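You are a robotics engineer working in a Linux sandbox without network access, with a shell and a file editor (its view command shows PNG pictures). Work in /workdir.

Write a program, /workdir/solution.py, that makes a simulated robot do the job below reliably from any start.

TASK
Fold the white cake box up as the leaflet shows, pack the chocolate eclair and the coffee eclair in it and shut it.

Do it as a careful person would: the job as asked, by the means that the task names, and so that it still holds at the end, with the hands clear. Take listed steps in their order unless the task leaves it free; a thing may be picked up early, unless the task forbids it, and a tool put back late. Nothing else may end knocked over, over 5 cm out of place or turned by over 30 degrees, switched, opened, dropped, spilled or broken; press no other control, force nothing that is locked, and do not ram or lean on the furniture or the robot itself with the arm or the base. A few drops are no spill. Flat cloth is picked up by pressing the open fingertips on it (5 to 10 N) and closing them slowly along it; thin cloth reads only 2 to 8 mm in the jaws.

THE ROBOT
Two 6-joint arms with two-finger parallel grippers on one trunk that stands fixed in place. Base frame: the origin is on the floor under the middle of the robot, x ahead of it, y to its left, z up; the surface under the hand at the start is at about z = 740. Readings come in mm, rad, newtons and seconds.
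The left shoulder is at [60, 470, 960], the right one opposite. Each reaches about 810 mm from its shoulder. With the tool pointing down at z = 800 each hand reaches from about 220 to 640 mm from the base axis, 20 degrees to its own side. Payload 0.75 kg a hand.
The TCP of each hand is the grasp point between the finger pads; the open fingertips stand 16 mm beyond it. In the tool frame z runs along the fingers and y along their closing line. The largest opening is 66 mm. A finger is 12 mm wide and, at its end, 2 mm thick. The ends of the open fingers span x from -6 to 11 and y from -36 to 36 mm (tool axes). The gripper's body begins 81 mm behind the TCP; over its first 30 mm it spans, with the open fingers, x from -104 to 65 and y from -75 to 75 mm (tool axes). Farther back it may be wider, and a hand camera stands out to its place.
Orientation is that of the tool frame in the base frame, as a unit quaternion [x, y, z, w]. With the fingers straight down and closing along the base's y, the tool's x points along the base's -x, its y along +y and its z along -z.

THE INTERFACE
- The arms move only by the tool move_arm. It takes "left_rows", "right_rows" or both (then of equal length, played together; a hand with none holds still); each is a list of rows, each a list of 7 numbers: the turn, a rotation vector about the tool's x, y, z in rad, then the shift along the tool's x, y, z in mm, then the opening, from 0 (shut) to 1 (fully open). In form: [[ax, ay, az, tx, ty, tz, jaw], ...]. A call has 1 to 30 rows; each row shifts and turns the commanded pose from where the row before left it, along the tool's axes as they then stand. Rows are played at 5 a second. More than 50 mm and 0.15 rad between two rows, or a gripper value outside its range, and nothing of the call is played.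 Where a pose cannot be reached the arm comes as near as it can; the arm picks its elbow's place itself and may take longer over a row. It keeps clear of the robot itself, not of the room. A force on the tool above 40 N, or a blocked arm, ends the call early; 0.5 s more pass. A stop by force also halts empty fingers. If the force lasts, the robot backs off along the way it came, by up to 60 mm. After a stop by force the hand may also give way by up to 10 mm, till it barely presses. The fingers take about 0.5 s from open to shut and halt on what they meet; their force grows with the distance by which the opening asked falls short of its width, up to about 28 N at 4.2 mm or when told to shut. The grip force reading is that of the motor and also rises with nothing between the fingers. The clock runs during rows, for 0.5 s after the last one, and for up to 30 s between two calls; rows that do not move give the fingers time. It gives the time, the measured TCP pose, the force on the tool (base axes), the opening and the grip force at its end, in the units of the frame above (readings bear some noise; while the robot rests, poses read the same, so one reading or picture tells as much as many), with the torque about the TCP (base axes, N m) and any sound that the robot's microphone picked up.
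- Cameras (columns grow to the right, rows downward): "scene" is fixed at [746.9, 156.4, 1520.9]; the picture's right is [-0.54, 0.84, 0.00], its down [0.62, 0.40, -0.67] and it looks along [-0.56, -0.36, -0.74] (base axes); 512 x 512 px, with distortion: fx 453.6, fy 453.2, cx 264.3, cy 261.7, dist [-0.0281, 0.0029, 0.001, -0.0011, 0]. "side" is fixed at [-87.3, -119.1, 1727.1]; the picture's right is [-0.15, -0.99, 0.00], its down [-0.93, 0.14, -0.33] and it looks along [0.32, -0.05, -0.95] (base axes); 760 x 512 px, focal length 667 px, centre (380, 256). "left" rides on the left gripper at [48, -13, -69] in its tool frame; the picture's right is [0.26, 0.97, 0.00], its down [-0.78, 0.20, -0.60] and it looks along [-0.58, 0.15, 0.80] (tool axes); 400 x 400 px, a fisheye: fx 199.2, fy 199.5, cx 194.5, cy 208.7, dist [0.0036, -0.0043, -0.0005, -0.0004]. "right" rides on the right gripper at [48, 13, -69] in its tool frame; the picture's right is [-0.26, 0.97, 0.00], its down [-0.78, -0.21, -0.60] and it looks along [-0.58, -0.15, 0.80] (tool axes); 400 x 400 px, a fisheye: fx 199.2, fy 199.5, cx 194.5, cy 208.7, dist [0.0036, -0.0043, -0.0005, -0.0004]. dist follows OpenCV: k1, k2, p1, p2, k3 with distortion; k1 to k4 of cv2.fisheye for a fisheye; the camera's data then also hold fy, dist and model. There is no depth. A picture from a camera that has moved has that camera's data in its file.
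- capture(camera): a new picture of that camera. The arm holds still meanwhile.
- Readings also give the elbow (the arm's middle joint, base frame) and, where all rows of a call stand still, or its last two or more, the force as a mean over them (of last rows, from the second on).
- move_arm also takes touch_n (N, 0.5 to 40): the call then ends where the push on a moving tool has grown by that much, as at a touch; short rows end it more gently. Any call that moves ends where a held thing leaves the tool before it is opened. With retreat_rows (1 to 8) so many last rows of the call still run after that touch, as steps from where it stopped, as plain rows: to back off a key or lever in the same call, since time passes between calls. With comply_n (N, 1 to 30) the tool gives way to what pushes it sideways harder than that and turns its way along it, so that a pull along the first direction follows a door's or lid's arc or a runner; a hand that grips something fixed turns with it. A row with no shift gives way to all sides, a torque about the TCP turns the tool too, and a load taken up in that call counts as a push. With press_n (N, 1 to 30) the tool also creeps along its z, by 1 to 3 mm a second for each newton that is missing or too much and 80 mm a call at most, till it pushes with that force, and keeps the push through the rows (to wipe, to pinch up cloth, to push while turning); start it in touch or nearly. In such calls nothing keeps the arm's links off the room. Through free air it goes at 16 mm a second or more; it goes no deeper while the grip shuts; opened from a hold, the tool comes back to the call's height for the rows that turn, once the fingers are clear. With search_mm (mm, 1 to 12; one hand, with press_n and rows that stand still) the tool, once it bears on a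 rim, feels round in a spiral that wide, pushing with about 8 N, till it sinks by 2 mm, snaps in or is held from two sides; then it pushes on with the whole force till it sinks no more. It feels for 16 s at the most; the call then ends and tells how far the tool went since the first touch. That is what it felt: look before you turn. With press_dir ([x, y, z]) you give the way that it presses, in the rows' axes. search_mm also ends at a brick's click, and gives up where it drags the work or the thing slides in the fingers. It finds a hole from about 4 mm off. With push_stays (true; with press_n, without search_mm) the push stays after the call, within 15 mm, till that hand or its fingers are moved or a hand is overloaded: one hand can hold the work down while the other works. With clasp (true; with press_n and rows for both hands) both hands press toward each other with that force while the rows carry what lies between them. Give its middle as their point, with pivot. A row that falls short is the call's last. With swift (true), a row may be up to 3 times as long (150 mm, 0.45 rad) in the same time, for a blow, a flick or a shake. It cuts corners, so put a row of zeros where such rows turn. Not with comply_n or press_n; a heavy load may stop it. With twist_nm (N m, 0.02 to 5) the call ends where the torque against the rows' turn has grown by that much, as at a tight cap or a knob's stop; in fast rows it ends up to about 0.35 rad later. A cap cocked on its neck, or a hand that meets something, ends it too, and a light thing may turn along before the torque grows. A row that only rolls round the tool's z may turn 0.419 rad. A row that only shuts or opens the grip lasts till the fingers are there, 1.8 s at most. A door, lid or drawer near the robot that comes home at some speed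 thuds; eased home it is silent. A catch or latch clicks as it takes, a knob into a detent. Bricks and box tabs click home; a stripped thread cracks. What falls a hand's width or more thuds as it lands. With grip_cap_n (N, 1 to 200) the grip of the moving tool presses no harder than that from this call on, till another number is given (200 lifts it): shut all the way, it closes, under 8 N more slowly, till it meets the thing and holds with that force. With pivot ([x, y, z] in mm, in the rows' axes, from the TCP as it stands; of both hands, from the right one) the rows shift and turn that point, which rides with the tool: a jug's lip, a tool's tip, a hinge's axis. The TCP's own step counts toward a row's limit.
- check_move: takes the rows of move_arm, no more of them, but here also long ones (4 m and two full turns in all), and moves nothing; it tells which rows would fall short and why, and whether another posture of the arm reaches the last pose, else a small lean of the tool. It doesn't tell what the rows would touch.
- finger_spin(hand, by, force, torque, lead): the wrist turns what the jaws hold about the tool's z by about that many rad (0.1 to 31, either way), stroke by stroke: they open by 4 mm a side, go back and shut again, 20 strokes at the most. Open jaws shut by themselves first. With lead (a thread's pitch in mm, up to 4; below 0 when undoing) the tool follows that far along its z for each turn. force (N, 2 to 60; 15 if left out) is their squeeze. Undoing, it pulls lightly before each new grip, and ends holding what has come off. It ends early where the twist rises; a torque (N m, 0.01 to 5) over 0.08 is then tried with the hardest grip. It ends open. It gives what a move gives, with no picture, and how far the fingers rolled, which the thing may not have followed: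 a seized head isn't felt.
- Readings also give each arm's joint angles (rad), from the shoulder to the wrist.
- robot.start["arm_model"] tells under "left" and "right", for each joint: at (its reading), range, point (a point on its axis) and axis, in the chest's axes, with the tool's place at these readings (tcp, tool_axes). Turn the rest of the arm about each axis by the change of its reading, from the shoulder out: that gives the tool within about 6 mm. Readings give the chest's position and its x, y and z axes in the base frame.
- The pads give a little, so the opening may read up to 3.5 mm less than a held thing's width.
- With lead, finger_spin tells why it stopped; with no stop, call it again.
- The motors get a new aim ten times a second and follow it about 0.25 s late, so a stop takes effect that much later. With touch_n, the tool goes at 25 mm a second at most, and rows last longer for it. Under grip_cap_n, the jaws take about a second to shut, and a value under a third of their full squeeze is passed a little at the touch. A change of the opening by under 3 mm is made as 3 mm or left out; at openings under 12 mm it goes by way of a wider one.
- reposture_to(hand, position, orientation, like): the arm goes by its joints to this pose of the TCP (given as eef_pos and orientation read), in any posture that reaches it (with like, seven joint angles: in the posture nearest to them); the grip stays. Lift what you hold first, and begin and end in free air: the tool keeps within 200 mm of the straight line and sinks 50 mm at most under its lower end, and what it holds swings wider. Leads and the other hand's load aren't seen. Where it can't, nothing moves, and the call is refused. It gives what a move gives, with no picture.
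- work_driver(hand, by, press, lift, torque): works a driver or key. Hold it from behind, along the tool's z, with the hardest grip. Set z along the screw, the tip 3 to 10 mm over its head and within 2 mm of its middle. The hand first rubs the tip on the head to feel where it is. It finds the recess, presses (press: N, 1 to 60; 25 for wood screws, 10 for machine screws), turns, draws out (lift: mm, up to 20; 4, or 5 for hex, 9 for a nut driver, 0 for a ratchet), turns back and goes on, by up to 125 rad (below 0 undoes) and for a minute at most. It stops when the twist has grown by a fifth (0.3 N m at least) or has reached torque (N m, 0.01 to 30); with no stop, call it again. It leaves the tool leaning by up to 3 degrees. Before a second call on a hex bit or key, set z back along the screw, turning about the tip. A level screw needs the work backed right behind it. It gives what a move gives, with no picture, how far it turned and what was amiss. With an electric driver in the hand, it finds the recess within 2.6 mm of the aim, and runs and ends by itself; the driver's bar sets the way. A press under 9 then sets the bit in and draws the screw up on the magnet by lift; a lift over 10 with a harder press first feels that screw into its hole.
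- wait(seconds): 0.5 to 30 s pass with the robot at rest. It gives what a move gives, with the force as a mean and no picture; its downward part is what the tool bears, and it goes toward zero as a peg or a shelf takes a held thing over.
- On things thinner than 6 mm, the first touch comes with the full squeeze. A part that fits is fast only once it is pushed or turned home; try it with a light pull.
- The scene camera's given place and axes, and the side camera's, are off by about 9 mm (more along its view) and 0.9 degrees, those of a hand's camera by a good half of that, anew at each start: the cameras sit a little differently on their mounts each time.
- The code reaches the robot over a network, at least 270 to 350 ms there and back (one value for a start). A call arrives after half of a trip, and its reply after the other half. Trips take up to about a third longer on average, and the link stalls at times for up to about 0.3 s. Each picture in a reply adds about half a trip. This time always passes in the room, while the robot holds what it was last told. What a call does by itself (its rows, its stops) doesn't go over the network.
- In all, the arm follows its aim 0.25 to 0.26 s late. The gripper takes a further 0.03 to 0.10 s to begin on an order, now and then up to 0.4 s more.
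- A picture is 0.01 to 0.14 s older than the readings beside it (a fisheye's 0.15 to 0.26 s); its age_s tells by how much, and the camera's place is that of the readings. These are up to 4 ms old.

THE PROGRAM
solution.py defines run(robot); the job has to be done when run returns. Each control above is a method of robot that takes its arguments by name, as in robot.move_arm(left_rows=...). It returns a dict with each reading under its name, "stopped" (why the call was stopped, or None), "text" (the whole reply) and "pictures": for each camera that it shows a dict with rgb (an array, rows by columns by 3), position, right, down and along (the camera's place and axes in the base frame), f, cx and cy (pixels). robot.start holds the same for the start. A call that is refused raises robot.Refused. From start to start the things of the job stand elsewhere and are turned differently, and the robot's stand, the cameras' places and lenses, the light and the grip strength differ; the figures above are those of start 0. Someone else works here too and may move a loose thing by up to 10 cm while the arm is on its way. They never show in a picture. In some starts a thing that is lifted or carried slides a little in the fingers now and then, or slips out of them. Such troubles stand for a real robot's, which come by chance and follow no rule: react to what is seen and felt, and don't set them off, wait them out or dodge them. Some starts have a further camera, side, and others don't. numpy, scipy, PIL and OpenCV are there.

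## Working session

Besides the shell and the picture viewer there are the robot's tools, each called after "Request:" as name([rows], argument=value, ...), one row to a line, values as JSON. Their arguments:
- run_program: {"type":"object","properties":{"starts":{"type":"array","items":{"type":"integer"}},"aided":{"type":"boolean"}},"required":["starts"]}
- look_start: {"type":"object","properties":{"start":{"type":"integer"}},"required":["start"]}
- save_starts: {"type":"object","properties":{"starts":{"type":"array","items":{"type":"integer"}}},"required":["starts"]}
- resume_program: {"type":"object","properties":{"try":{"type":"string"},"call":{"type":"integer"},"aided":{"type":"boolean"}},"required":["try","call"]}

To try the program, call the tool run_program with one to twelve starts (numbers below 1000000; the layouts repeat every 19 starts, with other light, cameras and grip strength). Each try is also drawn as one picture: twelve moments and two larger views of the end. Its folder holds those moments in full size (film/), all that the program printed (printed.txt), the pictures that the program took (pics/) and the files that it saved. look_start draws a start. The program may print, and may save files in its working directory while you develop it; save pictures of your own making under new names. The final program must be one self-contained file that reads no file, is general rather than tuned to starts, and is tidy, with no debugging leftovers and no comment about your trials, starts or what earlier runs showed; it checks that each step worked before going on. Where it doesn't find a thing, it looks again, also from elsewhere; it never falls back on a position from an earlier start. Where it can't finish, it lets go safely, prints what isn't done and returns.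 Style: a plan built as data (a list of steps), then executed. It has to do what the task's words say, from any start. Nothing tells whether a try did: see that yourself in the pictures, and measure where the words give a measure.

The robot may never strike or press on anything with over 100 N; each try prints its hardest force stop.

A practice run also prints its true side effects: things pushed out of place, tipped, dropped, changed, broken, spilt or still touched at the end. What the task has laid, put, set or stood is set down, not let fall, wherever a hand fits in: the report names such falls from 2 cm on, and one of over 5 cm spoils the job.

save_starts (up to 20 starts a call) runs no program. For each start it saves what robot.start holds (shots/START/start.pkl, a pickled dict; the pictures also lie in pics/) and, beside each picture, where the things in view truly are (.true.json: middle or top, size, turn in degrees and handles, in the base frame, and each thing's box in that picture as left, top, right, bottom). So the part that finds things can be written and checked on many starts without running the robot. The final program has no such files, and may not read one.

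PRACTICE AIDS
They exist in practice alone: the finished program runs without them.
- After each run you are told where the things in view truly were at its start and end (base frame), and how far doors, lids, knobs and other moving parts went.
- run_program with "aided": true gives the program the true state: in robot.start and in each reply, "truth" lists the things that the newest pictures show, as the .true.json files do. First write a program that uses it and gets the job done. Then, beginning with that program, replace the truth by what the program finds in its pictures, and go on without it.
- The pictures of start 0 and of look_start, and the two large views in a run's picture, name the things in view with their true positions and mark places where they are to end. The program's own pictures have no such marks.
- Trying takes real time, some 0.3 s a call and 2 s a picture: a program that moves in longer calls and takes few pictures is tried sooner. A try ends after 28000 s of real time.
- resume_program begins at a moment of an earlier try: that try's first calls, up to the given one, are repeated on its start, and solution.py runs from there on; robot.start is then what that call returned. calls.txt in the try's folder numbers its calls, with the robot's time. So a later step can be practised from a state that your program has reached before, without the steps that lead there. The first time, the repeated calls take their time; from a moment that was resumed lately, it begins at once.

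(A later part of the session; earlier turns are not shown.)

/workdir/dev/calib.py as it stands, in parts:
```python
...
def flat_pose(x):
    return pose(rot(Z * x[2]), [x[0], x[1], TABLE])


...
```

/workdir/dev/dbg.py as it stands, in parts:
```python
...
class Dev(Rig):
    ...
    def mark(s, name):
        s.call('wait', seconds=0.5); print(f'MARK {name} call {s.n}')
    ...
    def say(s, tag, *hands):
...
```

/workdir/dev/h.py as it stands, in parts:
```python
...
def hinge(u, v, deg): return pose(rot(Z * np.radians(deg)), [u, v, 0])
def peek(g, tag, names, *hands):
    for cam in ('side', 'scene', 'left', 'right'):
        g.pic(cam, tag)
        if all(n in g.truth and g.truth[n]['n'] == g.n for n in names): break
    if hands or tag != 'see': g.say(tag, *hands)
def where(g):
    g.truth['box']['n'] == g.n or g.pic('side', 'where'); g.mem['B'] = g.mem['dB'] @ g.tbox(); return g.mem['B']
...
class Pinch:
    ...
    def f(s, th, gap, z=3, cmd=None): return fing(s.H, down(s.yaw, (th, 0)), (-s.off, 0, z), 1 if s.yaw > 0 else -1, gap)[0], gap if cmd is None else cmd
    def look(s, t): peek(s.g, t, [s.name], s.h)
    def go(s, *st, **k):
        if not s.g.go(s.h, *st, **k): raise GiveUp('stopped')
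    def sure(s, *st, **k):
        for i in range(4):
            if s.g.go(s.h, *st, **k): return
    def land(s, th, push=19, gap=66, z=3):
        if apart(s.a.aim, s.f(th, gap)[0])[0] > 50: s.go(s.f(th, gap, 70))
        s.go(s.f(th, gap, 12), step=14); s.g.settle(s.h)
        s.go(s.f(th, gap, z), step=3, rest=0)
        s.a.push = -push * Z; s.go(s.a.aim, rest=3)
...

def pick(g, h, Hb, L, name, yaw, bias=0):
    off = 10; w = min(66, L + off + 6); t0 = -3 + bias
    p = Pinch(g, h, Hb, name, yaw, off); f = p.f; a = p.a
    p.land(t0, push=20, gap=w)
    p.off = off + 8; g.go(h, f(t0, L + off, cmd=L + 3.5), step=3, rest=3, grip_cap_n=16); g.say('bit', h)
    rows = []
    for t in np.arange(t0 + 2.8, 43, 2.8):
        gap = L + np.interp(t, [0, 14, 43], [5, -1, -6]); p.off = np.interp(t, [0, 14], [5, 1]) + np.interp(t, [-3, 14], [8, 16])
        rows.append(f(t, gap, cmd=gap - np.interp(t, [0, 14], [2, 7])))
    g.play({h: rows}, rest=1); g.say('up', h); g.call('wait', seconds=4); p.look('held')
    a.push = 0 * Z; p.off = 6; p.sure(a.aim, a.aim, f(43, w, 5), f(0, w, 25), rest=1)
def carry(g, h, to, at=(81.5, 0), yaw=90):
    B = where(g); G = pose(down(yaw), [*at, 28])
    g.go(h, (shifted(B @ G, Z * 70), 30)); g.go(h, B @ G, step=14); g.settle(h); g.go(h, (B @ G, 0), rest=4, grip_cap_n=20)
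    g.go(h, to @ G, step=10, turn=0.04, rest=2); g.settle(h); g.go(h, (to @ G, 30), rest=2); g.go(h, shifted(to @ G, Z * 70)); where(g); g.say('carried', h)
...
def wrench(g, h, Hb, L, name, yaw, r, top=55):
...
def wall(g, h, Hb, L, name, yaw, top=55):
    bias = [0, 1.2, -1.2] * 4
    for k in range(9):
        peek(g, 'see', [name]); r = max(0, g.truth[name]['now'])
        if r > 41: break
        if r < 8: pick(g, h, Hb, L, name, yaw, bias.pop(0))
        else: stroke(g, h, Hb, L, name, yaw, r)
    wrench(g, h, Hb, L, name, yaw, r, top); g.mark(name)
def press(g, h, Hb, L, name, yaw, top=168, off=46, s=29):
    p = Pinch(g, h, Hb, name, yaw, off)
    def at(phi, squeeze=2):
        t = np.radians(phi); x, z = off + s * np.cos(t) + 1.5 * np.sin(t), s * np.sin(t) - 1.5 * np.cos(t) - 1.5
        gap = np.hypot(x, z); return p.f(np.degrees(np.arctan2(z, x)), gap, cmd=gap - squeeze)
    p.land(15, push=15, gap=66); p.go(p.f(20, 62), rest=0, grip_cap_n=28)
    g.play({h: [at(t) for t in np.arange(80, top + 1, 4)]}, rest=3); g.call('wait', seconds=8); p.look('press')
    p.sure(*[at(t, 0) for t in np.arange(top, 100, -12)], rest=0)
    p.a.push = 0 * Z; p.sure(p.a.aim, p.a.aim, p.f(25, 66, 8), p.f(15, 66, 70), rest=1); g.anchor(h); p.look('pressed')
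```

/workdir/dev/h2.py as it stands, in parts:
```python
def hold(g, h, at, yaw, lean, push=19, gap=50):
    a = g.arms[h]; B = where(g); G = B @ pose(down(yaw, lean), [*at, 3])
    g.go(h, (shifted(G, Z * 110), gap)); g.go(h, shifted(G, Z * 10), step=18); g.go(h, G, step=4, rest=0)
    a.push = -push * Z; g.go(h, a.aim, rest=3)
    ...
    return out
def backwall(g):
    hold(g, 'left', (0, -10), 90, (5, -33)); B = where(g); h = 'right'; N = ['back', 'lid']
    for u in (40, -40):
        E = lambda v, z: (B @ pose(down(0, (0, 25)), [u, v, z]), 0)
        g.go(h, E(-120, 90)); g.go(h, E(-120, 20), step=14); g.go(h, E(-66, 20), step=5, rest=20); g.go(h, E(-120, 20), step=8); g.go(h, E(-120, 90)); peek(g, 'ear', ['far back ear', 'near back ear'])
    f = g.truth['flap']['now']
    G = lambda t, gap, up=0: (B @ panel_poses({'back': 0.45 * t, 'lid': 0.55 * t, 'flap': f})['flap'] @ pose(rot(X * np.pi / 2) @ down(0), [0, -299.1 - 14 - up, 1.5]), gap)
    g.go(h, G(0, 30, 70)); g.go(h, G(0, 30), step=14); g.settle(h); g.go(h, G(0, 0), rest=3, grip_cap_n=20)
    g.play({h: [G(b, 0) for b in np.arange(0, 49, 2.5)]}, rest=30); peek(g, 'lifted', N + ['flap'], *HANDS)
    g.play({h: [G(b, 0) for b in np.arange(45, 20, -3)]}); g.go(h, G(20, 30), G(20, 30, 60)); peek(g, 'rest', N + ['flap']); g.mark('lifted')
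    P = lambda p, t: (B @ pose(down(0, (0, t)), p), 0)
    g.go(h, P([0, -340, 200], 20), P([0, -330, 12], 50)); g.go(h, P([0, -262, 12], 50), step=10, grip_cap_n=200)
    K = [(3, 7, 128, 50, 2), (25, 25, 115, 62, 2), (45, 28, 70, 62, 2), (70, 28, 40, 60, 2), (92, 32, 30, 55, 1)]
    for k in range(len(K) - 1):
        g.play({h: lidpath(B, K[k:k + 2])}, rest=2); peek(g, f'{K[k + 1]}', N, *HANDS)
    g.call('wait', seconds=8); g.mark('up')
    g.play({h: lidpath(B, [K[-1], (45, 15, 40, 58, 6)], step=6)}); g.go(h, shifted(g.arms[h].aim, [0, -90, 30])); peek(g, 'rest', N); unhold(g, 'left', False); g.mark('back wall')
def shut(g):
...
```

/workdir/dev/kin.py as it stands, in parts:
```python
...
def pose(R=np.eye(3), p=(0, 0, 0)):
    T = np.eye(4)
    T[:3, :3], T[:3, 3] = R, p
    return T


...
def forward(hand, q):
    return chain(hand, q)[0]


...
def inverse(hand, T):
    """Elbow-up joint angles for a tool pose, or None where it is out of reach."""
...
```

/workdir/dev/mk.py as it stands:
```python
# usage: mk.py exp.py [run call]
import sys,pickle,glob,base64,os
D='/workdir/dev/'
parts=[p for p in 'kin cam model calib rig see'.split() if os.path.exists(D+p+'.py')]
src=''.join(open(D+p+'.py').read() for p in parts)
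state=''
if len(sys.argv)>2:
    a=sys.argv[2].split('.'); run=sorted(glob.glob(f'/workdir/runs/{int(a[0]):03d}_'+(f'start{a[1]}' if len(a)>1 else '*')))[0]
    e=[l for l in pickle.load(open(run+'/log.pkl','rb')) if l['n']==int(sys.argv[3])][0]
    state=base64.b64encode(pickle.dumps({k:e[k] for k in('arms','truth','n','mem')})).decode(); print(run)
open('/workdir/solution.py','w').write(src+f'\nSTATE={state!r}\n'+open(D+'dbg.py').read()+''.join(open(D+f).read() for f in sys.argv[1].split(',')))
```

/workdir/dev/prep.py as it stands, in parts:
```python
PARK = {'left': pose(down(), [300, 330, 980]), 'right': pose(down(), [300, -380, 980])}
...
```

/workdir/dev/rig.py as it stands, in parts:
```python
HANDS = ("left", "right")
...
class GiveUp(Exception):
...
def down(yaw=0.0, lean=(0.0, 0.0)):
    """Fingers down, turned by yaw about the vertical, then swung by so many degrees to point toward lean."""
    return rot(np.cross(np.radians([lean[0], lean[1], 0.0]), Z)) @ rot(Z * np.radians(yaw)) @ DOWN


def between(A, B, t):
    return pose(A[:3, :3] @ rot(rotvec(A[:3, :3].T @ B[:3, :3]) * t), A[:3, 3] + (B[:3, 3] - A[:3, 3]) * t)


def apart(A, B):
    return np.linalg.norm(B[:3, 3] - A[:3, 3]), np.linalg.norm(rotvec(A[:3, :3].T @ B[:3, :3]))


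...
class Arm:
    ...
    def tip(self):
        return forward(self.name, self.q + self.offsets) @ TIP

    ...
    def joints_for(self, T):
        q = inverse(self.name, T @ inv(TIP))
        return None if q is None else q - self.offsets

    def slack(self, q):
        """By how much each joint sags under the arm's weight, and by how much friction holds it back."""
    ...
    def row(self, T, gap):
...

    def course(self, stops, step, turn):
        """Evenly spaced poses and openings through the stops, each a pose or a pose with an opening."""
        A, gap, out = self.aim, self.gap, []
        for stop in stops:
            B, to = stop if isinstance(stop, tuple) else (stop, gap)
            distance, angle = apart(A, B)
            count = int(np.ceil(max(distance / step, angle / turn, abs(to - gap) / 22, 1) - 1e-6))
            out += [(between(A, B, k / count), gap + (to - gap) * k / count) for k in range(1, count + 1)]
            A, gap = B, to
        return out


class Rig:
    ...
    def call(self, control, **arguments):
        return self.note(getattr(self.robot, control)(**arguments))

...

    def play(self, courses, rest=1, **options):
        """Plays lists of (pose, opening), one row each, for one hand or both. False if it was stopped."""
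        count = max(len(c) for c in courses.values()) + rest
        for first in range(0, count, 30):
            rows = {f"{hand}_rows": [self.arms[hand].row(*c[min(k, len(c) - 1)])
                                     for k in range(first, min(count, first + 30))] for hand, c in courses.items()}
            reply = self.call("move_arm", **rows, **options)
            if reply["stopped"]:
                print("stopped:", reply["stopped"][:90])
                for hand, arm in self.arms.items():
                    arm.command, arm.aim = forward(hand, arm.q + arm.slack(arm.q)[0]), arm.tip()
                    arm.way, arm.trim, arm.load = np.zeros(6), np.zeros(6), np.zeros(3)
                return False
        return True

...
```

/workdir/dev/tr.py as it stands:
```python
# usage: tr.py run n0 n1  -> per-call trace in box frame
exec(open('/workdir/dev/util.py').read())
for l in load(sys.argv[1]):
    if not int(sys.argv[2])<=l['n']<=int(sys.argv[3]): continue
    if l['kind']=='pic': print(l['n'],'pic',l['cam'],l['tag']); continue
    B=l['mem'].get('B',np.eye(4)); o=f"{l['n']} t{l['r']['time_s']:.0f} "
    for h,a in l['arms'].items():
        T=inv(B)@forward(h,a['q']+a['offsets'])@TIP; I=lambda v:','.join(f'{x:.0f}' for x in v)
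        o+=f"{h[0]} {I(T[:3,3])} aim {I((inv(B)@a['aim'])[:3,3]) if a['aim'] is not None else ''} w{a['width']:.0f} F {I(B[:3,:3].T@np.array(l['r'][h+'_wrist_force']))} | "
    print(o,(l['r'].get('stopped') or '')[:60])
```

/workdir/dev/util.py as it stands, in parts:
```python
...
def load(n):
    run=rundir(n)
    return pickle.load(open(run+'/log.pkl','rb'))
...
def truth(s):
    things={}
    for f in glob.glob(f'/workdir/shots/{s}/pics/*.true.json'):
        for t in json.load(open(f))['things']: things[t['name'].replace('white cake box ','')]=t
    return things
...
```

Request:
resume_program(try="056_start2", call=415, aided=true)

```text
start 2: the program ran to its end; ended at 1083 s after 102 calls; force stops 0; side effects: none; picture: runs/060_start2/film.png
truly, at the start (base frame, mm): white cake box middle [349.0, -236.0, 741.0], turned -177.0 degrees; chocolate eclair middle [478.0, 201.0, 756.0], turned -105.0 degrees; white cake box inside top [349.0, -238.0, 743.0], turned -177.0 degrees; coffee eclair middle [458.0, 127.0, 756.0], turned -105.0 degrees; white cake box left side middle [455.0, -230.0, 741.0], turned to 0.0 degrees (shut 90.0, open 0.0); white cake box left back ear middle [461.0, -341.0, 741.0], turned to 0.0 degrees (shut 90.0, open 0.0); white cake box back wall middle [355.0, -347.0, 741.0], turned to -0.0 degrees (shut 90.0, open 0.0); white cake box left front ear middle [448.0, -118.0, 741.0], turned to -0.0 degrees (shut 90.0, open 0.0); cake box leaflet middle [674.0, -267.0, 873.0], turned -89.0 degrees; white cake box front wall middle [343.0, -125.0, 741.0], turned to -0.0 degrees (shut 90.0, open 0.0); small baking tray middle [468.0, 164.0, 745.0], turned -105.0 degrees; white cake box right side middle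 [243.0, -242.0, 741.0], turned to 0.0 degrees (shut 90.0, open 0.0); white cake box left lid wing middle [457.0, -451.0, 741.0], turned to 0.0 degrees (shut 90.0, open 0.0); white cake box wall top middle [341.0, -97.0, 741.0], turned to -0.0 degrees (shut 90.0, open 0.0); white cake box right back ear middle [249.0, -352.0, 741.0], turned to 0.0 degrees (shut 90.0, open 0.0); white cake box lid middle [361.0, -453.0, 741.0], turned to 0.0 degrees (shut 90.0, open 0.0)
truly, at the end (base frame, mm): white cake box middle [379.0, -82.0, 742.0], turned 177.0 degrees; chocolate eclair middle [478.0, 201.0, 756.0], turned -105.0 degrees; white cake box inside top [379.0, -83.0, 743.0], turned 177.0 degrees; coffee eclair middle [458.0, 127.0, 756.0], turned -105.0 degrees; white cake box left lid wing middle [464.0, -307.0, 742.0], turned to 0.2 degrees (shut 90.0, open 0.0); white cake box lid middle [368.0, -299.0, 741.0], turned to 0.0 degrees (shut 90.0, open 0.0); white cake box left back ear middle [430.0, -174.0, 766.0], turned to 77.1 degrees (shut 90.0, open 0.0); white cake box lid flap middle [363.0, -400.0, 742.0], turned to 0.7 degrees (shut 90.0, open 0.0); white cake box back wall middle [374.0, -193.0, 742.0], turned to -0.0 degrees (shut 90.0, open 0.0); cake box leaflet middle [674.0, -267.0, 873.0], turned -89.0 degrees; white cake box right lid wing middle [272.0, -297.0, 742.0], turned to 0.6 degrees (shut 90.0, open 0.0); white cake box right back ear middle [320.0, -168.0, 767.0], turned to 77.4 degrees (shut 90.0, open 0.0); white cake box left side middle [461.0, -86.0, 766.0], turned to 89.5 degrees (shut 90.0, open 0.0); white cake box right side middle [298.0, -77.0, 766.0], turned to 88.9 degrees (shut 90.0, open 0.0); white cake box inner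 wall middle [384.0, -2.0, 767.0], turned to 95.4 degrees (shut 90.0, open 0.0); white cake box wall top middle [384.0, 2.0, 791.0], turned to 83.7 degrees (shut 90.0, open 0.0)
truly, parts that move: white cake box left side turns from 90 (shut) to 0 (open) degrees: 0 at the start, 0 to 89.6 on the way, 89.5 at the end; white cake box left back ear turns from 90 (shut) to 0 (open) degrees: 0 at the start, 0 to 77.1 on the way, 77.1 at the end; white cake box back wall turns from 90 (shut) to 0 (open) degrees: -0 at the start, -0.3 to 0.4 on the way, -0 at the end; white cake box left front ear turns from 90 (shut) to 0 (open) degrees: -0 at the start, -0 to 89.6 on the way, 89.6 at the end; white cake box front wall turns from 90 (shut) to 0 (open) degrees: -0 at the start, -0 to 89.4 on the way, 89.4 at the end; white cake box right side turns from 90 (shut) to 0 (open) degrees: 0 at the start, 0 to 89 on the way, 88.9 at the end; white cake box left lid wing turns from 90 (shut) to 0 (open) degrees: 0 at the start, 0 to 11.3 on the way, 0.2 at the end; white cake box wall top turns from 90 (shut) to 0 (open) degrees: -0 at the start, -0 to 83.8 on the way, 83.7 at the end
A: [a2.3 w45.2 g7 an-5,0.6 ou40,-1.8 e2 bx-9 F15,9] [a10.1 w42.3 g7 an1,0.3 ou43,3.6 e1 bx-15 F14,9] 
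B const cmd: [a1.0 w45.5 g7 an-6,0.3 ou40,-2.1 e2 bx-8 F15,10] [a10.1 w45.5 g6 an-6,0.8 ou40,4.6 e2 bx-9 F14,9] 
C cap12: [a0.5 w52.8 g10 an-9,0.8 ou43,-2.2 e1 bx-9 F14,7] [a11.3 w52.5 g10 an-10,1.1 ou43,5.7 e2 bx-9 F10,8] 
[450] carried: r 81,-0,97 e 0,1,-1 w30.2 g0 F 1,2,-7 | far back ear=77 far front ear=90 far side=90 front=89 inner=95 near back ear=77 near front ear=90 near side=89 top=84 | 404,-84,741 0
D old: [a0.8 w50.8 g9 an-8,0.9 ou43,-1.8 e-0 bx-11 F11,11] [a11.3 w50.2 g10 an-7,1.0 ou43,5.5 e1 bx-14 F11,8] 
E old cap16: [a1.5 w47.0 g9 an-6,0.4 ou41,-2.2 e1 bx-9 F15,8] [a10.7 w46.7 g8 an-6,1.1 ou41,4.9 e2 bx-13 F15,8] 
F old closing: [a1.3 w46.7 g10 an-4,1.0 ou43,-1.5 e2 bx-10 F14,7] [a9.1 w41.8 g7 an-2,0.9 ou39,4.3 e3 bx-13 F13,7] 
[484] carried: r 79,-2,96 e 0,0,-2 w29.9 g0 F 0,1,-8 | near wing=1 | 405,-83,742 0
G force: [a0.4 w51.0 g10 an-9,-0.0 ou42,-2.9 e-3 bx-8 F9,12] [a10.3 w50.5 g10 an-8,0.6 ou42,4.6 e-4 bx-9 F14,14] 
H force closing: [a1.1 w46.7 g9 an-6,1.0 ou41,-1.8 e-2 bx-7 F14,12] [a9.6 w46.1 g15 an-6,0.3 ou40,3.2 e-5 bx-7 F10,15] 
I force t-2: [a0.5 w52.5 g10 an-13,0.7 ou40,-1.5 e-3 bx-5 F15,12] [a9.3 w52.2 g10 an-13,0.7 ou40,4.6 e-4 bx-6 F13,13] 
J force t-4: [a0.0 w44.9 g4 an-4,1.0 ou41,-2.2 e-1 bx-7 F19,10] [a8.5 w44.4 g2 an-2,0.3 ou42,3.4 e-5 bx-13 F14,10]
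```

```bash
cd /workdir/dev; python3 - <<'E'
s=open('h.py').read()
a=s.index('def pick('); b=s.index('def carry(')
s=s[:a]+'''def pick(g, h, Hb, L, name, yaw, bias=0, r=0):
    off = 11; w = min(66, L + off + 6); t0 = -3 + bias + 0.6 * min(r, 3)
    p = Pinch(g, h, Hb, name, yaw, off); f = p.f; a = p.a
    p.land(t0, push=19, gap=w); a.push = -19 * Z - 6 * p.H[:3, 0]
    p.off = off + 3; g.go(h, f(t0, L + off, cmd=L + 4), step=3, rest=3, grip_cap_n=12); g.say('bit', h)
    g.go(h, f(19, L + off - 2, cmd=L + 4), turn=0.05, rest=22); p.look('held')
    a.push = 0 * Z; p.off = 8; p.sure(a.aim, a.aim, f(19, w, 5), f(0, w, 25), rest=1)
'''+s[b:]
s=s.replace("if r < 8: pick(g, h, Hb, L, name, yaw, bias.pop(0))","if r < 12: pick(g, h, Hb, L, name, yaw, bias.pop(0), r)").replace("[0, 1.2, -1.2] * 4","[0, -0.8, 0.7] * 4").replace("if r > 41: break","if r > 39: break")
s=s.replace("    wrench(g, h, Hb, L, name, yaw, r, top)","    else: raise GiveUp('wall')\n    wrench(g, h, Hb, L, name, yaw, r, top)")
open('h.py','w').write(s)
E
cat > e10.py <<'E'
def main(g):
    for Hb, name, yaw, x in [(hinge(77.2, -232, 0), 'far wing', 90, 380), (hinge(-77.2, -232, 180), 'near wing', -90, 385)]:
        if yaw < 0: carry(g, 'right', flat_pose([x, -85, 0]))
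        wall(g, 'right', Hb, 40, name, yaw, 25); press(g, 'right', Hb, 40, name, yaw); g.mark('pressed ' + name)
    carry(g, 'right', flat_pose([370, -100, 0]), at=(-81.5, 0)); wall(g, 'right', hinge(0, -299.1, -90), 40, 'flap', 90, 12)
    carry(g, 'right', flat_pose([355, -110, 0])); g.mark('lid ready')
    backwall(g); shut(g)
E
cd ..; python3 dev/mk.py prep.py,h.py,h2.py,e10.py 56 415
```

```text
/workdir/runs/056_start2
```

Request:
resume_program(try="056_start2", call=415, aided=true)

```text
start 2: the program crashed; ended at 1501 s after 256 calls; force stops 4, the hardest at 40 N; side effects: cake box front is still touched; cake box lid is still touched; cake box flap is still touched; picture: runs/061_start2/film.png
truly, at the start (base frame, mm): white cake box middle [349.0, -236.0, 741.0], turned -177.0 degrees; chocolate eclair middle [478.0, 201.0, 756.0], turned -105.0 degrees; white cake box inside top [349.0, -238.0, 743.0], turned -177.0 degrees; coffee eclair middle [458.0, 127.0, 756.0], turned -105.0 degrees; white cake box left side middle [455.0, -230.0, 741.0], turned to 0.0 degrees (shut 90.0, open 0.0); white cake box left back ear middle [461.0, -341.0, 741.0], turned to 0.0 degrees (shut 90.0, open 0.0); white cake box back wall middle [355.0, -347.0, 741.0], turned to -0.0 degrees (shut 90.0, open 0.0); white cake box left front ear middle [448.0, -118.0, 741.0], turned to -0.0 degrees (shut 90.0, open 0.0); cake box leaflet middle [674.0, -267.0, 873.0], turned -89.0 degrees; white cake box front wall middle [343.0, -125.0, 741.0], turned to -0.0 degrees (shut 90.0, open 0.0); small baking tray middle [468.0, 164.0, 745.0], turned -105.0 degrees; white cake box right side middle [243.0, -242.0, 741.0], turned to 0.0 degrees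 (shut 90.0, open 0.0); white cake box left lid wing middle [457.0, -451.0, 741.0], turned to 0.0 degrees (shut 90.0, open 0.0); white cake box wall top middle [341.0, -97.0, 741.0], turned to -0.0 degrees (shut 90.0, open 0.0); white cake box right back ear middle [249.0, -352.0, 741.0], turned to 0.0 degrees (shut 90.0, open 0.0); white cake box lid middle [361.0, -453.0, 741.0], turned to 0.0 degrees (shut 90.0, open 0.0)
truly, at the end (base frame, mm): white cake box middle [377.0, -47.0, 743.0], turned -179.0 degrees; chocolate eclair middle [478.0, 201.0, 756.0], turned -105.0 degrees; white cake box inside top [377.0, -48.0, 744.0], turned -179.0 degrees; coffee eclair middle [458.0, 127.0, 756.0], turned -105.0 degrees; white cake box wall top middle [376.0, 36.0, 793.0], turned to 82.4 degrees (shut 90.0, open 0.0); white cake box front wall middle [376.0, 40.0, 769.0], turned to 89.5 degrees (shut 90.0, open 0.0); white cake box inner wall middle [376.0, 33.0, 770.0], turned to 96.7 degrees (shut 90.0, open 0.0); white cake box lid middle [379.0, -264.0, 742.0], turned to -0.3 degrees (shut 90.0, open 0.0); white cake box lid flap middle [380.0, -365.0, 748.0], turned to 15.3 degrees (shut 90.0, open 0.0); white cake box right front ear middle [323.0, 36.0, 769.0], turned to 89.6 degrees (shut 90.0, open 0.0); white cake box right lid wing middle [304.0, -268.0, 761.0], turned to 96.1 degrees (shut 90.0, open 0.0); white cake box left lid wing middle [463.0, -266.0, 760.0], turned to 67.5 degrees (shut 90.0, open 0.0); white cake box left side middle [458.0, -46.0, 767.0], turned to 89.3 degrees (shut 90.0, open 0.0); white cake box right side middle [295.0, -48.0, 768.0], turned to 88.9 degrees (shut 90.0, open 0.0); small baking tray middle [468.0, 164.0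, 745.0], turned -105.0 degrees; white cake box back wall middle [378.0, -158.0, 742.0], turned to 1.3 degrees (shut 90.0, open 0.0)
truly, parts that move: white cake box left side turns from 90 (shut) to 0 (open) degrees: 0 at the start, 0 to 89.4 on the way, 89.3 at the end; white cake box left back ear turns from 90 (shut) to 0 (open) degrees: 0 at the start, 0 to 97.5 on the way, 77.8 at the end; white cake box back wall turns from 90 (shut) to 0 (open) degrees: -0 at the start, -0.3 to 4 on the way, 1.3 at the end; white cake box left front ear turns from 90 (shut) to 0 (open) degrees: -0 at the start, -0 to 89.6 on the way, 89.6 at the end; white cake box front wall turns from 90 (shut) to 0 (open) degrees: -0 at the start, -0 to 89.5 on the way, 89.5 at the end; white cake box right side turns from 90 (shut) to 0 (open) degrees: 0 at the start, 0 to 89 on the way, 88.9 at the end; white cake box left lid wing turns from 90 (shut) to 0 (open) degrees: 0 at the start, 0 to 114 on the way, 67.5 at the end; white cake box wall top turns from 90 (shut) to 0 (open) degrees: -0 at the start, -0 to 83.8 on the way, 82.4 at the end
86,741 3
MARK flap call 609
[617] carried: r 80,-1,96 e -2,-0,-2 w30.2 g0 F 1,2,-7 | front=90 | 362,-119,741 0
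MARK lid ready call 618
stopped: stopped in row 5 (left hand): the force on the tool passed its limit at 40 N (the readings
stopped: stopped in row 30 (left hand): the force on the tool passed its limit at 40 N (the reading
[629] ear: | far back ear=78 front=89 | 362,-104,741 2
[636] ear: | near back ear=79 | 363,-97,741 1
[644] lifted: l 44,-1,55 e -8,13,-45 w49.9 g0 F -1,2,1 r 4,-240,156 e 4,-2,3 w2.0 g20 F -6,-5,-1 | back=4 flap=82 lid=5 near back ear=78 | 379,-88,768 1 t16
[647] rest: | back=0 flap=59 lid=0 | 371,-111,741 1
MARK lifted call 648
[652] (25, 25, 115, 62, 2): l 44,-1,55 e -8,13,-45 w49.9 g0 F -0,0,0 r 2,-209,108 e 2,-1,-0 w0.0 g6 F 9,-0,-10 |  | 374,-50,742 0
[654] (45, 28, 70, 62, 2): l 44,-1,55 e -8,13,-45 w49.9 g0 F -0,2,1 r 3,-145,104 e 3,-0,2 w0.0 g6 F -5,-1,6 |  | 374,-50,742 0
[656] (70, 28, 40, 60, 2): l 44,-0,54 e -8,13,-46 w49.9 g0 F -0,1,0 r 2,-101,89 e 2,-0,2 w0.0 g5 F -7,-4,5 |  | 374,-50,742 0
[658] (92, 32, 30, 55, 1): l 44,-0,54 e -8,13,-46 w49.9 g0 F -0,1,1 r 4,-69,80 e 4,1,3 w0.0 g6 F -8,-3,5 |  | 374,-50,742 0
MARK up call 660
[663] rest: |  | 374,-50,742 0
MARK back wall call 665
stopped: stopped in row 6 (right hand): the force on the tool passed its limit at 40 N (the reading
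Traceback (most recent call last):
  File "solution.py", line 577, in run
    main(Dev(robot))
    ~~~~^^^^^^^^^^^^
  File "solution.py", line 801, in main
    backwall(g); shut(g)
                 ~~~~^^^
  File "solution.py", line 775, in shut
    g.play({h: path(K[k:k + 2], step=2.5)}, rest=2)
    ~~~~~~^^^^^^^^^^^^^^^^^^^^^^^^^^^^^^^^^^^^^^^^^
  File "solution.py", line 496, in play
    reply = self.call("move_arm", **rows, **options)
  File "solution.py", line 545, in call
    r = super().call(control, **kw)
  File "solution.py", line 477, in call
    return self.note(getattr(self.robot, control)(**arguments))
                     ~~~~~~~~~~~~~~~~~~~~~~~~~~~~^^^^^^^^^^^^^
Refused: row 1 steps farther than a row can; nothing moved
```

```bash
cd /workdir; head -42 runs/061*/printed.txt | cut -c1-170; python3 dev/tr.py 61 617 626 | cut -c1-220
```

```text
[422] bit: r 88,-234,-1 e -1,-2,-3 w52.2 g9 F 10,2,11 | far back ear=77 far front ear=90 far side=89 front=89 inner=95 near back ear=78 near front ear=90 near side=89 top
[424] held: r 84,-235,9 e -2,-3,-2 w50.2 g10 F 8,2,10 | far wing=29 | 382,-81,742 0
[430] bit: r 87,-233,-0 e -2,-1,-2 w53.1 g10 F 12,4,11 | far wing=12 | 373,-80,742 -1
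[432] held: r 83,-234,8 e -3,-2,-3 w44.7 g3 F 5,1,10 | far wing=34 | 368,-80,742 -1
[441] r16 w39/42: r 88,-234,15 e 0,-2,-0 w36.8 g10 F -0,-1,16 | far wing=59 near back ear=77 | 364,-78,742 -3
[450] r32 w32/37: r 86,-233,13 e 1,-1,-0 w30.2 g9 F 0,0,18 | far wing=78 | 360,-77,742 -4
[455] r44 closed: r 80,-229,19 e 4,3,8 w2.6 g32 F 4,1,11 | far wing=85 | 354,-77,742 -3
[458] wrench: r 68,-233,18 e -1,-1,-1 w2.0 g32 F 4,4,-2 | far wing=114 | 353,-78,742 -3
[462] done: r 76,-232,79 e 0,0,0 w29.9 g0 F 6,3,-1 | far wing=67 | 348,-80,741 -3
MARK far wing call 463
[473] press: r 40,-237,4 e -0,-5,-2 w18.0 g3 F -1,-3,12 | far wing=107 inner=96 | 345,-74,742 -10
[477] pressed: r 59,-235,74 e 0,0,0 w65.8 g0 F 4,3,-3 | far wing=68 | 341,-74,742 -10
MARK pressed far wing call 478
[485] carried: r 82,-3,98 e 0,-1,0 w30.2 g0 F -0,-0,-8 |  | 393,-93,742 0
[495] bit: r -94,-233,0 e -5,-1,-2 w49.0 g9 F -15,-6,21 | near wing=1 | 392,-93,742 0
[497] held: r -90,-232,10 e -4,0,-1 w47.0 g11 F -12,-5,16 | near wing=28 | 394,-93,742 0
[504] bit: r -91,-233,0 e -2,-1,-2 w45.8 g5 F -10,-4,20 | near wing=11 | 397,-92,742 0
[506] held: r -89,-232,9 e -2,0,-2 w44.1 g1 F -11,-5,18 | near wing=36 | 398,-92,742 0
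[517] r16 w39/42: r -89,-232,15 e -1,-0,-0 w36.8 g9 F -1,0,18 | near wing=59 | 400,-92,742 -1
[526] r32 w36/37: r -88,-233,13 e -2,-1,-1 w29.9 g10 F -4,-2,17 | near wing=78 | 402,-91,742 0
[531] r44 closed: r -66,-230,20 e 10,2,9 w2.0 g32 F -4,-4,24 | near wing=86 | 411,-86,742 2
[534] wrench: r -67,-232,18 e 2,-0,-1 w2.0 g32 F -5,-3,5 | near wing=114 | 403,-90,742 1
[538] done: r -78,-233,81 e 0,0,0 w29.9 g0 F 5,3,-1 | near wing=67 top=83 | 405,-88,741 2
MARK near wing call 539
[548] press: r -44,-232,5 e -4,0,-1 w17.4 g0 F 5,2,5 | near wing=160 | 407,-87,742 2
[552] pressed: r -63,-232,78 e 0,0,0 w66.1 g0 F -3,-1,-2 | flap=1 near wing=96 | 413,-85,742 3
MARK pressed near wing call 553
[559] carried: r -84,1,97 e -1,-1,-1 w29.9 g0 F -1,-0,-8 |  | 379,-109,742 1
[568] bit: r -2,-315,-0 e -2,-5,-2 w52.8 g10 F -2,-7,23 |  | 379,-109,742 1
[570] held: r -3,-312,10 e -3,-3,-1 w51.0 g10 F -8,-5,22 | flap=30 | 379,-108,742 1
[578] r12 w48/45: r -4,-319,10 e -4,-3,-3 w37.7 g9 F -4,-3,14 | flap=40 | 379,-108,742 1
stopped: stopped in row 16 (right hand): the force on the tool passed its limit at 40 N (the readin
[586] r18 w46/41: r -5,-313,14 e 0,0,0 w35.4 g1 F 6,5,-1 | flap=60 | 378,-102,742 1
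[596] r30 w40/38: r -2,-311,13 e -2,-1,-3 w30.7 g4 F -8,-5,10 | flap=76 | 379,-101,742 2
[601] r43 closed: r 5,-287,19 e 5,10,8 w2.3 g31 F -9,2,20 | flap=87 | 377,-82,741 3
[604] wrench: r 1,-294,19 e 1,1,-1 w2.0 g31 F -4,-3,3 | flap=101 | 374,-95,742 3
[608] done: r -0,-299,81 e 0,0,0 w29.9 g0 F 4,2,-2 | flap=59 | 373,-86,741 3
MARK flap call 609
[617] carried: r 80,-1,96 e -2,-0,-2 w30.2 g0 F 1,2,-7 | front=90 | 362,-119,741 0
MARK lid ready call 618
stopped: stopped in row 5 (left hand): the force on the tool passed its limit at 40 N (the readings
stopped: stopped in row 30 (left hand): the force on the tool passed its limit at 40 N (the reading
617 t1363 l -41,412,241 aim -41,412,241 w0 F -0,1,0 | r 67,-38,96 aim 69,-38,98 w30 F 1,2,-7 |  
618 t1364 l -52,442,241 aim -52,442,241 w0 F -0,-0,-0 | r 80,-1,97 aim 82,-1,98 w30 F 2,1,-7 |  
619 t1370 l 44,5,145 aim 0,-10,113 w50 F -10,24,18 | r 114,-50,95 aim 82,-1,98 w30 F 6,-11,-11 |  
620 t1371 l 53,-5,128 aim 0,-10,13 w50 F 0,-1,-2 | r 114,-63,82 aim 82,-1,98 w30 F -5,-5,-5 |  stopped in row 5 (left hand): the force on the tool passed i
621 t1378 l 52,-14,100 aim 8,-9,21 w50 F -0,2,1 | r 111,-79,63 aim 114,-63,82 w30 F 6,5,-0 |  stopped in row 30 (left hand): the force on the tool passed 
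622 t1380 l 46,-2,63 aim 52,-14,100 w50 F -1,3,3 | r 112,-79,63 aim 111,-79,63 w30 F 6,4,1 |  
623 t1384 l 45,-2,61 aim 52,-14,100 w50 F -4,6,2 | r 39,-118,88 aim 40,-120,90 w0 F 11,5,-5 |  
624 t1386 l 45,-2,61 aim 52,-14,100 w50 F -4,6,3 | r 40,-118,20 aim 40,-120,20 w0 F 2,2,5 |  
625 t1393 l 45,-1,60 aim 52,-14,100 w50 F -3,5,2 | r 40,-65,18 aim 40,-66,20 w0 F -7,-5,4 |  
626 t1394 l 45,-1,60 aim 52,-14,100 w50 F -3,5,1 | r 41,-65,18 aim 40,-66,20 w0 F -7,-5,3 |  
```

```bash
cd /workdir/dev; python3 - <<'E'
s=open('h2.py').read()
a=s.index('def backwall('); b=s.index("    f = g.truth['flap']['now']")
s=s[:a]+'''def overfold(g):
    hold(g, 'left', (0, 22), 90, (5, -33)); B = where(g); h = 'right'
    for su in (1, -1):
        def E(th, z, back=9):
            t = np.radians(th); d = np.array([-su * np.sin(t), -np.cos(t), 0]); n = np.array([-su * np.cos(t), np.sin(t), 0])
            return B @ pose(down(0, (0, 18)), np.array([su * 82.5, -83.3, z]) + 40 * d - back * n), 0
        g.go(h, E(70, 100, 14)); g.go(h, E(70, 32, 14), step=14); g.play({h: [E(t, 32) for t in np.arange(70, 156, 5)]}, rest=25); peek(g, 'pushed', ['far back ear', 'near back ear'], *HANDS)
        g.play({h: [E(t, 32) for t in np.arange(150, 69, -10)]}); g.go(h, E(70, 100)); peek(g, 'ear', ['far back ear', 'near back ear'])
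    g.mark('overfold')
def backwall(g):
    B = where(g); h = 'right'; N = ['back', 'lid']
'''+s[b:]
open('h2.py','w').write(s)
s=open('h.py').read()
s=s.replace("top=168, off=46, s=29):","top=168, off=46, s=31, push=17):").replace("p.land(15, push=15, gap=66)","p.land(15, push=push, gap=66)")
open('h.py','w').write(s)
s=open('rig.py').read()
open('rig.py','w').write(s)
E
cat > e10.py <<'E'
def main(g):
    for k in range(3):
        press(g, 'right', hinge(77.2, -232, 0), 40, 'far wing', 90, push=24)
        if g.truth['far wing']['now'] > 88: break
    carry(g, 'right', flat_pose([355, -110, 0])); g.go('right', PARK['right']); g.mark('lid ready')
    overfold(g); backwall(g); shut(g)
E
cd ..; python3 dev/mk.py prep.py,h.py,h2.py,e10.py 61 618
```

```text
/workdir/runs/061_start2
```

Request:
resume_program(try="061_start2", call=618, aided=true)

```text
start 2: the program ran to its end; ended at 1384 s after 9 calls; force stops 1, the hardest at 40 N; side effects: cake box lid is still touched; cake box left dust is still touched; picture: runs/062_start2/film.png
truly, at the start (base frame, mm): white cake box middle [349.0, -236.0, 741.0], turned -177.0 degrees; chocolate eclair middle [478.0, 201.0, 756.0], turned -105.0 degrees; white cake box inside top [349.0, -238.0, 743.0], turned -177.0 degrees; coffee eclair middle [458.0, 127.0, 756.0], turned -105.0 degrees; white cake box left side middle [455.0, -230.0, 741.0], turned to 0.0 degrees (shut 90.0, open 0.0); white cake box left back ear middle [461.0, -341.0, 741.0], turned to 0.0 degrees (shut 90.0, open 0.0); white cake box back wall middle [355.0, -347.0, 741.0], turned to -0.0 degrees (shut 90.0, open 0.0); white cake box left front ear middle [448.0, -118.0, 741.0], turned to -0.0 degrees (shut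 90.0, open 0.0); cake box leaflet middle [674.0, -267.0, 873.0], turned -89.0 degrees; white cake box front wall middle [343.0, -125.0, 741.0], turned to -0.0 degrees (shut 90.0, open 0.0); small baking tray middle [468.0, 164.0, 745.0], turned -105.0 degrees; white cake box right side middle [243.0, -242.0, 741.0], turned to 0.0 degrees (shut 90.0, open 0.0); white cake box left lid wing middle [457.0, -451.0, 741.0], turned to 0.0 degrees (shut 90.0, open 0.0); white cake box wall top middle [341.0, -97.0, 741.0], turned to -0.0 degrees (shut 90.0, open 0.0); white cake box right back ear middle [249.0, -352.0, 741.0], turned to 0.0 degrees (shut 90.0, open 0.0); white cake box lid middle [361.0, -453.0, 741.0], turned to 0.0 degrees (shut 90.0, open 0.0)
truly, at the end (base frame, mm): white cake box middle [358.0, -113.0, 742.0], turned 176.0 degrees; chocolate eclair middle [478.0, 201.0, 756.0], turned -105.0 degrees; white cake box inside top [358.0, -114.0, 743.0], turned 176.0 degrees; coffee eclair middle [458.0, 127.0, 756.0], turned -105.0 degrees; white cake box left lid wing middle [404.0, -336.0, 749.0], turned to 155.9 degrees (shut 90.0, open 0.0); white cake box lid middle [345.0, -329.0, 741.0], turned to 0.1 degrees (shut 90.0, open 0.0); white cake box lid flap middle [339.0, -421.0, 759.0], turned to 59.0 degrees (shut 90.0, open 0.0); white cake box right lid wing middle [270.0, -328.0, 760.0], turned to 96.1 degrees (shut 90.0, open 0.0); white cake box back wall middle [351.0, -224.0, 742.0], turned to -0.1 degrees (shut 90.0, open 0.0); white cake box left back ear middle [408.0, -205.0, 766.0], turned to 76.8 degrees (shut 90.0, open 0.0); white cake box right back ear middle [298.0, -198.0, 767.0], turned to 77.2 degrees (shut 90.0, open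 0.0); white cake box left side middle [440.0, -118.0, 766.0], turned to 89.3 degrees (shut 90.0, open 0.0); white cake box right side middle [277.0, -107.0, 766.0], turned to 88.8 degrees (shut 90.0, open 0.0); cake box leaflet middle [674.0, -267.0, 873.0], turned -89.0 degrees; white cake box inner wall middle [364.0, -33.0, 767.0], turned to 95.9 degrees (shut 90.0, open 0.0); white cake box wall top middle [364.0, -29.0, 791.0], turned to 83.2 degrees (shut 90.0, open 0.0)
truly, parts that move: white cake box left side turns from 90 (shut) to 0 (open) degrees: 0 at the start, 0 to 89.4 on the way, 89.3 at the end; white cake box left back ear turns from 90 (shut) to 0 (open) degrees: 0 at the start, 0 to 77.1 on the way, 76.8 at the end; white cake box back wall turns from 90 (shut) to 0 (open) degrees: -0 at the start, -0.3 to 0.1 on the way, -0.1 at the end; white cake box left front ear turns from 90 (shut) to 0 (open) degrees: -0 at the start, -0 to 89.6 on the way, 89.6 at the end; white cake box front wall turns from 90 (shut) to 0 (open) degrees: -0 at the start, -0 to 89.5 on the way, 89.5 at the end; white cake box right side turns from 90 (shut) to 0 (open) degrees: 0 at the start, 0 to 89 on the way, 88.8 at the end; white cake box left lid wing turns from 90 (shut) to 0 (open) degrees: 0 at the start, 0 to 155.9 on the way, 155.9 at the end; white cake box wall top turns from 90 (shut) to 0 (open) degrees: -0 at the start, -0 to 83.8 on the way, 83.2 at the end
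   TEXT right hand out of reach, approached as far as the arm can: row 23 (row 23: the arm can't take that pose from this posture; short by 4.0 mm and 0.035 rad)
GIVEUP short
```

```bash
cd /workdir; cat > /tmp/a.py <<'E'
exec(open('/workdir/dev/util.py').read()); exec(open('/workdir/dev/rig.py').read())
for run in (62,55):
  for l in load(run)[-4:]:
    a=l['arms']['right']; print(l['n'],np.degrees(a['q']).round(), np.degrees(inverse('right',a['command'])).round())
E
python3 /tmp/a.py
```

```text
624 [ 25.  23. 126. -24.  18. -51.] [ 25.  22. 126. -24.  18. -51.]
625 [ 25.  23. 126. -25.  18. -51.] [ 25.  24. 127. -24.  18. -51.]
626 [ 27.  21. 130. -43.  12. -31.] [ 27.  22. 131. -42.  12. -32.]
627 [ 30.  21. 137. -96.  10.  25.] [ 29.  21. 136. -69.   9.  -3.]
456 [  23.   25.  140. -149.   28.   77.] [  23.   26.  140. -149.   27.   76.]
457 [  23.   25.  140. -149.   28.   77.] [  23.   26.  140. -149.   27.   76.]
458 [  23.   25.  140. -149.   28.   77.] [  23.   26.  140. -149.   27.   76.]
459 [  19.   22.  132. -103.    9.   25.] [ 13.  28. 106.  -6.  43. -75.]
```

```bash
cd /workdir/dev; python3 - <<'E'
s=open('rig.py').read()
a=s.index('    def play('); b=s.index('    def go(')
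s=s[:a]+'''    def refine(self, courses, rest):
        """Pads the courses to one length, and splits the rows in which a joint would turn too far."""
        count = max(len(c) for c in courses.values())
        out = {hand: [(self.arms[hand].aim, self.arms[hand].gap)] for hand in courses}
        for k in range(count):
            goals = {hand: c[min(k, len(c) - 1)] for hand, c in courses.items()}
            parts = max(self.arms[hand].parts(out[hand][-1][0], goal[0]) for hand, goal in goals.items())
            for hand, (B, gap) in goals.items():
                A = out[hand][-1][0]
                out[hand] += [(between(A, B, i / parts), gap) for i in range(1, parts + 1)]
        return {hand: c[1:] + c[-1:] * rest for hand, c in out.items()}

    def play(self, courses, rest=1, **options):
        """Plays lists of (pose, opening), one row each, for one hand or both. False if it was stopped."""
        courses = self.refine(courses, rest)
        for first in range(0, max(len(c) for c in courses.values()), 30):
            rows = {f"{hand}_rows": [self.arms[hand].row(*goal) for goal in c[first:first + 30]]
                    for hand, c in courses.items()}
            reply = self.call("move_arm", **rows, **options)
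            if reply["stopped"]:
                print("stopped:", reply["stopped"][:90])
                for hand, arm in self.arms.items():
                    arm.command, arm.aim = forward(hand, arm.q + arm.slack(arm.q)[0]), arm.tip()
                    arm.way, arm.trim, arm.load = np.zeros(6), np.zeros(6), np.zeros(3)
                return False
        return True

'''+s[b:]
s=s.replace('''    def course(self''','''    def parts(self, A, B):
        """Into how many rows the way from A to B has to be split."""
        distance, angle = apart(A, B)
        a, b = self.joints_for(A), self.joints_for(B)
        turn = 0 if a is None or b is None else np.abs(a - b).max()
        return int(np.ceil(max(distance / 32, angle / 0.115, turn / 0.17, 1) - 1e-6))

    def course(self''')
open('rig.py','w').write(s)
E
cd ..; python3 dev/mk.py prep.py,h.py,h2.py,e10.py 61 618
```

```text
/workdir/runs/061_start2
```

Request:
resume_program(try="061_start2", call=618, aided=true)

```text
start 2: the program ran to its end; ended at 1662 s after 117 calls; force stops 0; side effects: none; picture: runs/063_start2/film.png
truly, at the start (base frame, mm): white cake box middle [349.0, -236.0, 741.0], turned -177.0 degrees; chocolate eclair middle [478.0, 201.0, 756.0], turned -105.0 degrees; white cake box inside top [349.0, -238.0, 743.0], turned -177.0 degrees; coffee eclair middle [458.0, 127.0, 756.0], turned -105.0 degrees; white cake box left side middle [455.0, -230.0, 741.0], turned to 0.0 degrees (shut 90.0, open 0.0); white cake box left back ear middle [461.0, -341.0, 741.0], turned to 0.0 degrees (shut 90.0, open 0.0); white cake box back wall middle [355.0, -347.0, 741.0], turned to -0.0 degrees (shut 90.0, open 0.0); white cake box left front ear middle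 [448.0, -118.0, 741.0], turned to -0.0 degrees (shut 90.0, open 0.0); cake box leaflet middle [674.0, -267.0, 873.0], turned -89.0 degrees; white cake box front wall middle [343.0, -125.0, 741.0], turned to -0.0 degrees (shut 90.0, open 0.0); small baking tray middle [468.0, 164.0, 745.0], turned -105.0 degrees; white cake box right side middle [243.0, -242.0, 741.0], turned to 0.0 degrees (shut 90.0, open 0.0); white cake box left lid wing middle [457.0, -451.0, 741.0], turned to 0.0 degrees (shut 90.0, open 0.0); white cake box wall top middle [341.0, -97.0, 741.0], turned to -0.0 degrees (shut 90.0, open 0.0); white cake box right back ear middle [249.0, -352.0, 741.0], turned to 0.0 degrees (shut 90.0, open 0.0); white cake box lid middle [361.0, -453.0, 741.0], turned to 0.0 degrees (shut 90.0, open 0.0)
truly, at the end (base frame, mm): white cake box middle [372.0, -98.0, 741.0], turned -174.0 degrees; chocolate eclair middle [478.0, 201.0, 756.0], turned -105.0 degrees; white cake box inside top [373.0, -99.0, 743.0], turned -174.0 degrees; coffee eclair middle [458.0, 127.0, 756.0], turned -105.0 degrees; white cake box lid flap middle [380.0, -170.0, 954.0], turned to 25.2 degrees (shut 90.0, open 0.0); white cake box lid middle [383.0, -199.0, 859.0], turned to 52.2 degrees (shut 90.0, open 0.0); white cake box right lid wing middle [306.0, -187.0, 858.0], turned to 95.9 degrees (shut 90.0, open 0.0); white cake box left lid wing middle [456.0, -172.0, 858.0], turned to 93.6 degrees (shut 90.0, open 0.0); white cake box wall top middle [364.0, -15.0, 791.0], turned to 82.7 degrees (shut 90.0, open 0.0); white cake box back wall middle [383.0, -200.0, 760.0], turned to 49.6 degrees (shut 90.0, open 0.0); white cake box right back ear middle [327.0, -187.0, 766.0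], turned to 88.4 degrees (shut 90.0, open 0.0); white cake box left back ear middle [435.0, -175.0, 766.0], turned to 89.0 degrees (shut 90.0, open 0.0); white cake box front wall middle [364.0, -11.0, 766.0], turned to 89.5 degrees (shut 90.0, open 0.0); white cake box inner wall middle [364.0, -18.0, 767.0], turned to 96.4 degrees (shut 90.0, open 0.0); white cake box right side middle [291.0, -106.0, 766.0], turned to 89.1 degrees (shut 90.0, open 0.0); white cake box left side middle [454.0, -89.0, 766.0], turned to 89.1 degrees (shut 90.0, open 0.0)
truly, parts that move: white cake box left side turns from 90 (shut) to 0 (open) degrees: 0 at the start, 0 to 89.4 on the way, 89.1 at the end; white cake box left back ear turns from 90 (shut) to 0 (open) degrees: 0 at the start, 0 to 157.9 on the way, 89 at the end; white cake box back wall turns from 90 (shut) to 0 (open) degrees: -0 at the start, -0.5 to 90.7 on the way, 49.6 at the end; white cake box left front ear turns from 90 (shut) to 0 (open) degrees: -0 at the start, -0 to 89.6 on the way, 89.6 at the end; white cake box front wall turns from 90 (shut) to 0 (open) degrees: -0 at the start, -0 to 90.5 on the way, 89.5 at the end; white cake box right side turns from 90 (shut) to 0 (open) degrees: 0 at the start, 0 to 89.1 on the way, 89.1 at the end; white cake box left lid wing turns from 90 (shut) to 0 (open) degrees: 0 at the start, 0 to 156.9 on the way, 93.6 at the end; white cake box wall top turns from 90 (shut) to 0 (open) degrees: -0 at the start, -0 to 83.2 on the way, 82.7 at the end
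,31 e 3,-3,-1 w0.0 g18 F -2,-4,3 | near back ear=153 | 364,-112,741 0
[664] ear: | near back ear=91 | 364,-112,741 0
MARK overfold call 665
[675] lifted: l -1,13,5 e 0,-3,2 w49.3 g0 F -2,5,24 r -2,-241,151 e -2,-2,-2 w2.0 g20 F -7,-5,-0 | back=31 flap=63 lid=13 | 365,-111,741 1
[678] rest: | back=11 flap=59 lid=-1 | 365,-111,741 1
MARK lifted call 679
[683] (25, 25, 115, 62, 2): l -1,13,5 e -0,-3,2 w49.3 g0 F 0,2,24 r 1,-209,106 e 1,-2,-2 w0.0 g25 F 9,-2,-9 | back=36 lid=11 | 365,-111,741 1
[685] (45, 28, 70, 62, 2): l -1,12,6 e 0,-4,3 w49.3 g0 F -1,3,24 r 1,-148,101 e 1,-3,-1 w0.0 g25 F -7,-3,5 | back=56 lid=9 | 365,-111,741 1
[687] (70, 28, 40, 60, 2): l -1,12,6 e 0,-4,3 w49.3 g0 F -1,1,23 r 1,-104,86 e 1,-3,-1 w0.0 g25 F -7,-6,5 | back=78 lid=7 | 365,-111,741 2
[689] (92, 32, 30, 55, 1): l -1,12,6 e 0,-4,3 w49.3 g0 F 0,0,22 r 6,-79,75 e 6,-9,-2 w0.0 g25 F -6,-9,5 | back=91 lid=21 near back ear=93 | 365,-111,741 2
MARK up call 691
[694] rest: | back=42 flap=58 lid=9 near back ear=91 | 365,-111,741 2
MARK back wall call 696
[704] [91. 23. 36.]: l 3,91,43 e 3,1,0 w56.0 g0 F -2,4,3 r 2,-101,59 e 2,-5,-3 w63.5 g0 F -1,-3,-7 | back=91 lid=19 | 365,-108,741 3
[706] [91 56 44]: l 6,93,42 e 6,3,-1 w56.0 g0 F -1,4,4 r 4,-83,55 e 4,-8,-2 w63.2 g0 F -7,-9,2 | lid=48 near back ear=92 | 367,-105,741 4
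[708] [91 66 50]: l 6,93,42 e 6,3,-1 w56.0 g0 F -1,4,2 r 3,-74,54 e 3,-6,-2 w63.5 g0 F -1,-4,-6 | lid=63 | 367,-104,741 4
MARK half call 709
[713] tucked: l 3,72,92 e 3,3,1 w56.0 g0 F -6,11,5 r -2,-74,56 e 3,-1,0 w63.5 g0 F 1,-0,-3 | back=89 flap=94 lid=64 near back ear=91 | 367,-103,741 4
[715] in 73: l 4,79,77 e 4,3,1 w56.0 g0 F -1,2,3 r 2,-69,51 e 2,-5,-2 w63.5 g0 F -6,-7,5 | back=90 flap=78 lid=73 | 370,-105,741 5
[717] in 80: l 4,81,62 e 4,3,2 w56.0 g1 F 1,2,5 r 3,-66,47 e 3,-6,-2 w63.5 g0 F -9,-9,5 | flap=71 lid=80 | 371,-104,741 6
[719] let go: l 2,105,70 e 0,1,0 w56.0 g0 F 8,-10,-8 r 2,-63,47 e 2,-3,-2 w63.5 g0 F -7,-5,4 | flap=60 | 371,-103,741 6
[721] down: l 2,104,72 e 0,1,1 w56.0 g0 F 7,-9,-7 r 3,-59,45 e 3,-2,4 w63.5 g0 F -11,-8,12 | back=91 flap=33 lid=86 | 372,-100,741 5
[725] pressed: l 0,60,56 e 0,-2,2 w56.0 g0 F -2,4,9 r 3,-58,44 e 3,-1,3 w63.8 g1 F -5,-5,7 | flap=9 lid=88 near back ear=90 | 373,-99,741 6
MARK down call 726
[729] off: l 0,61,95 e 0,-1,1 w56.0 g0 F 2,-1,-8 r -0,-68,79 e 0,-1,-2 w63.5 g0 F 10,8,-6 | back=86 far back ear=90 flap=24 lid=78 | 373,-98,741 6
[735] end: | back=50 far back ear=89 flap=25 lid=52 near back ear=88 | 372,-98,741 6
```

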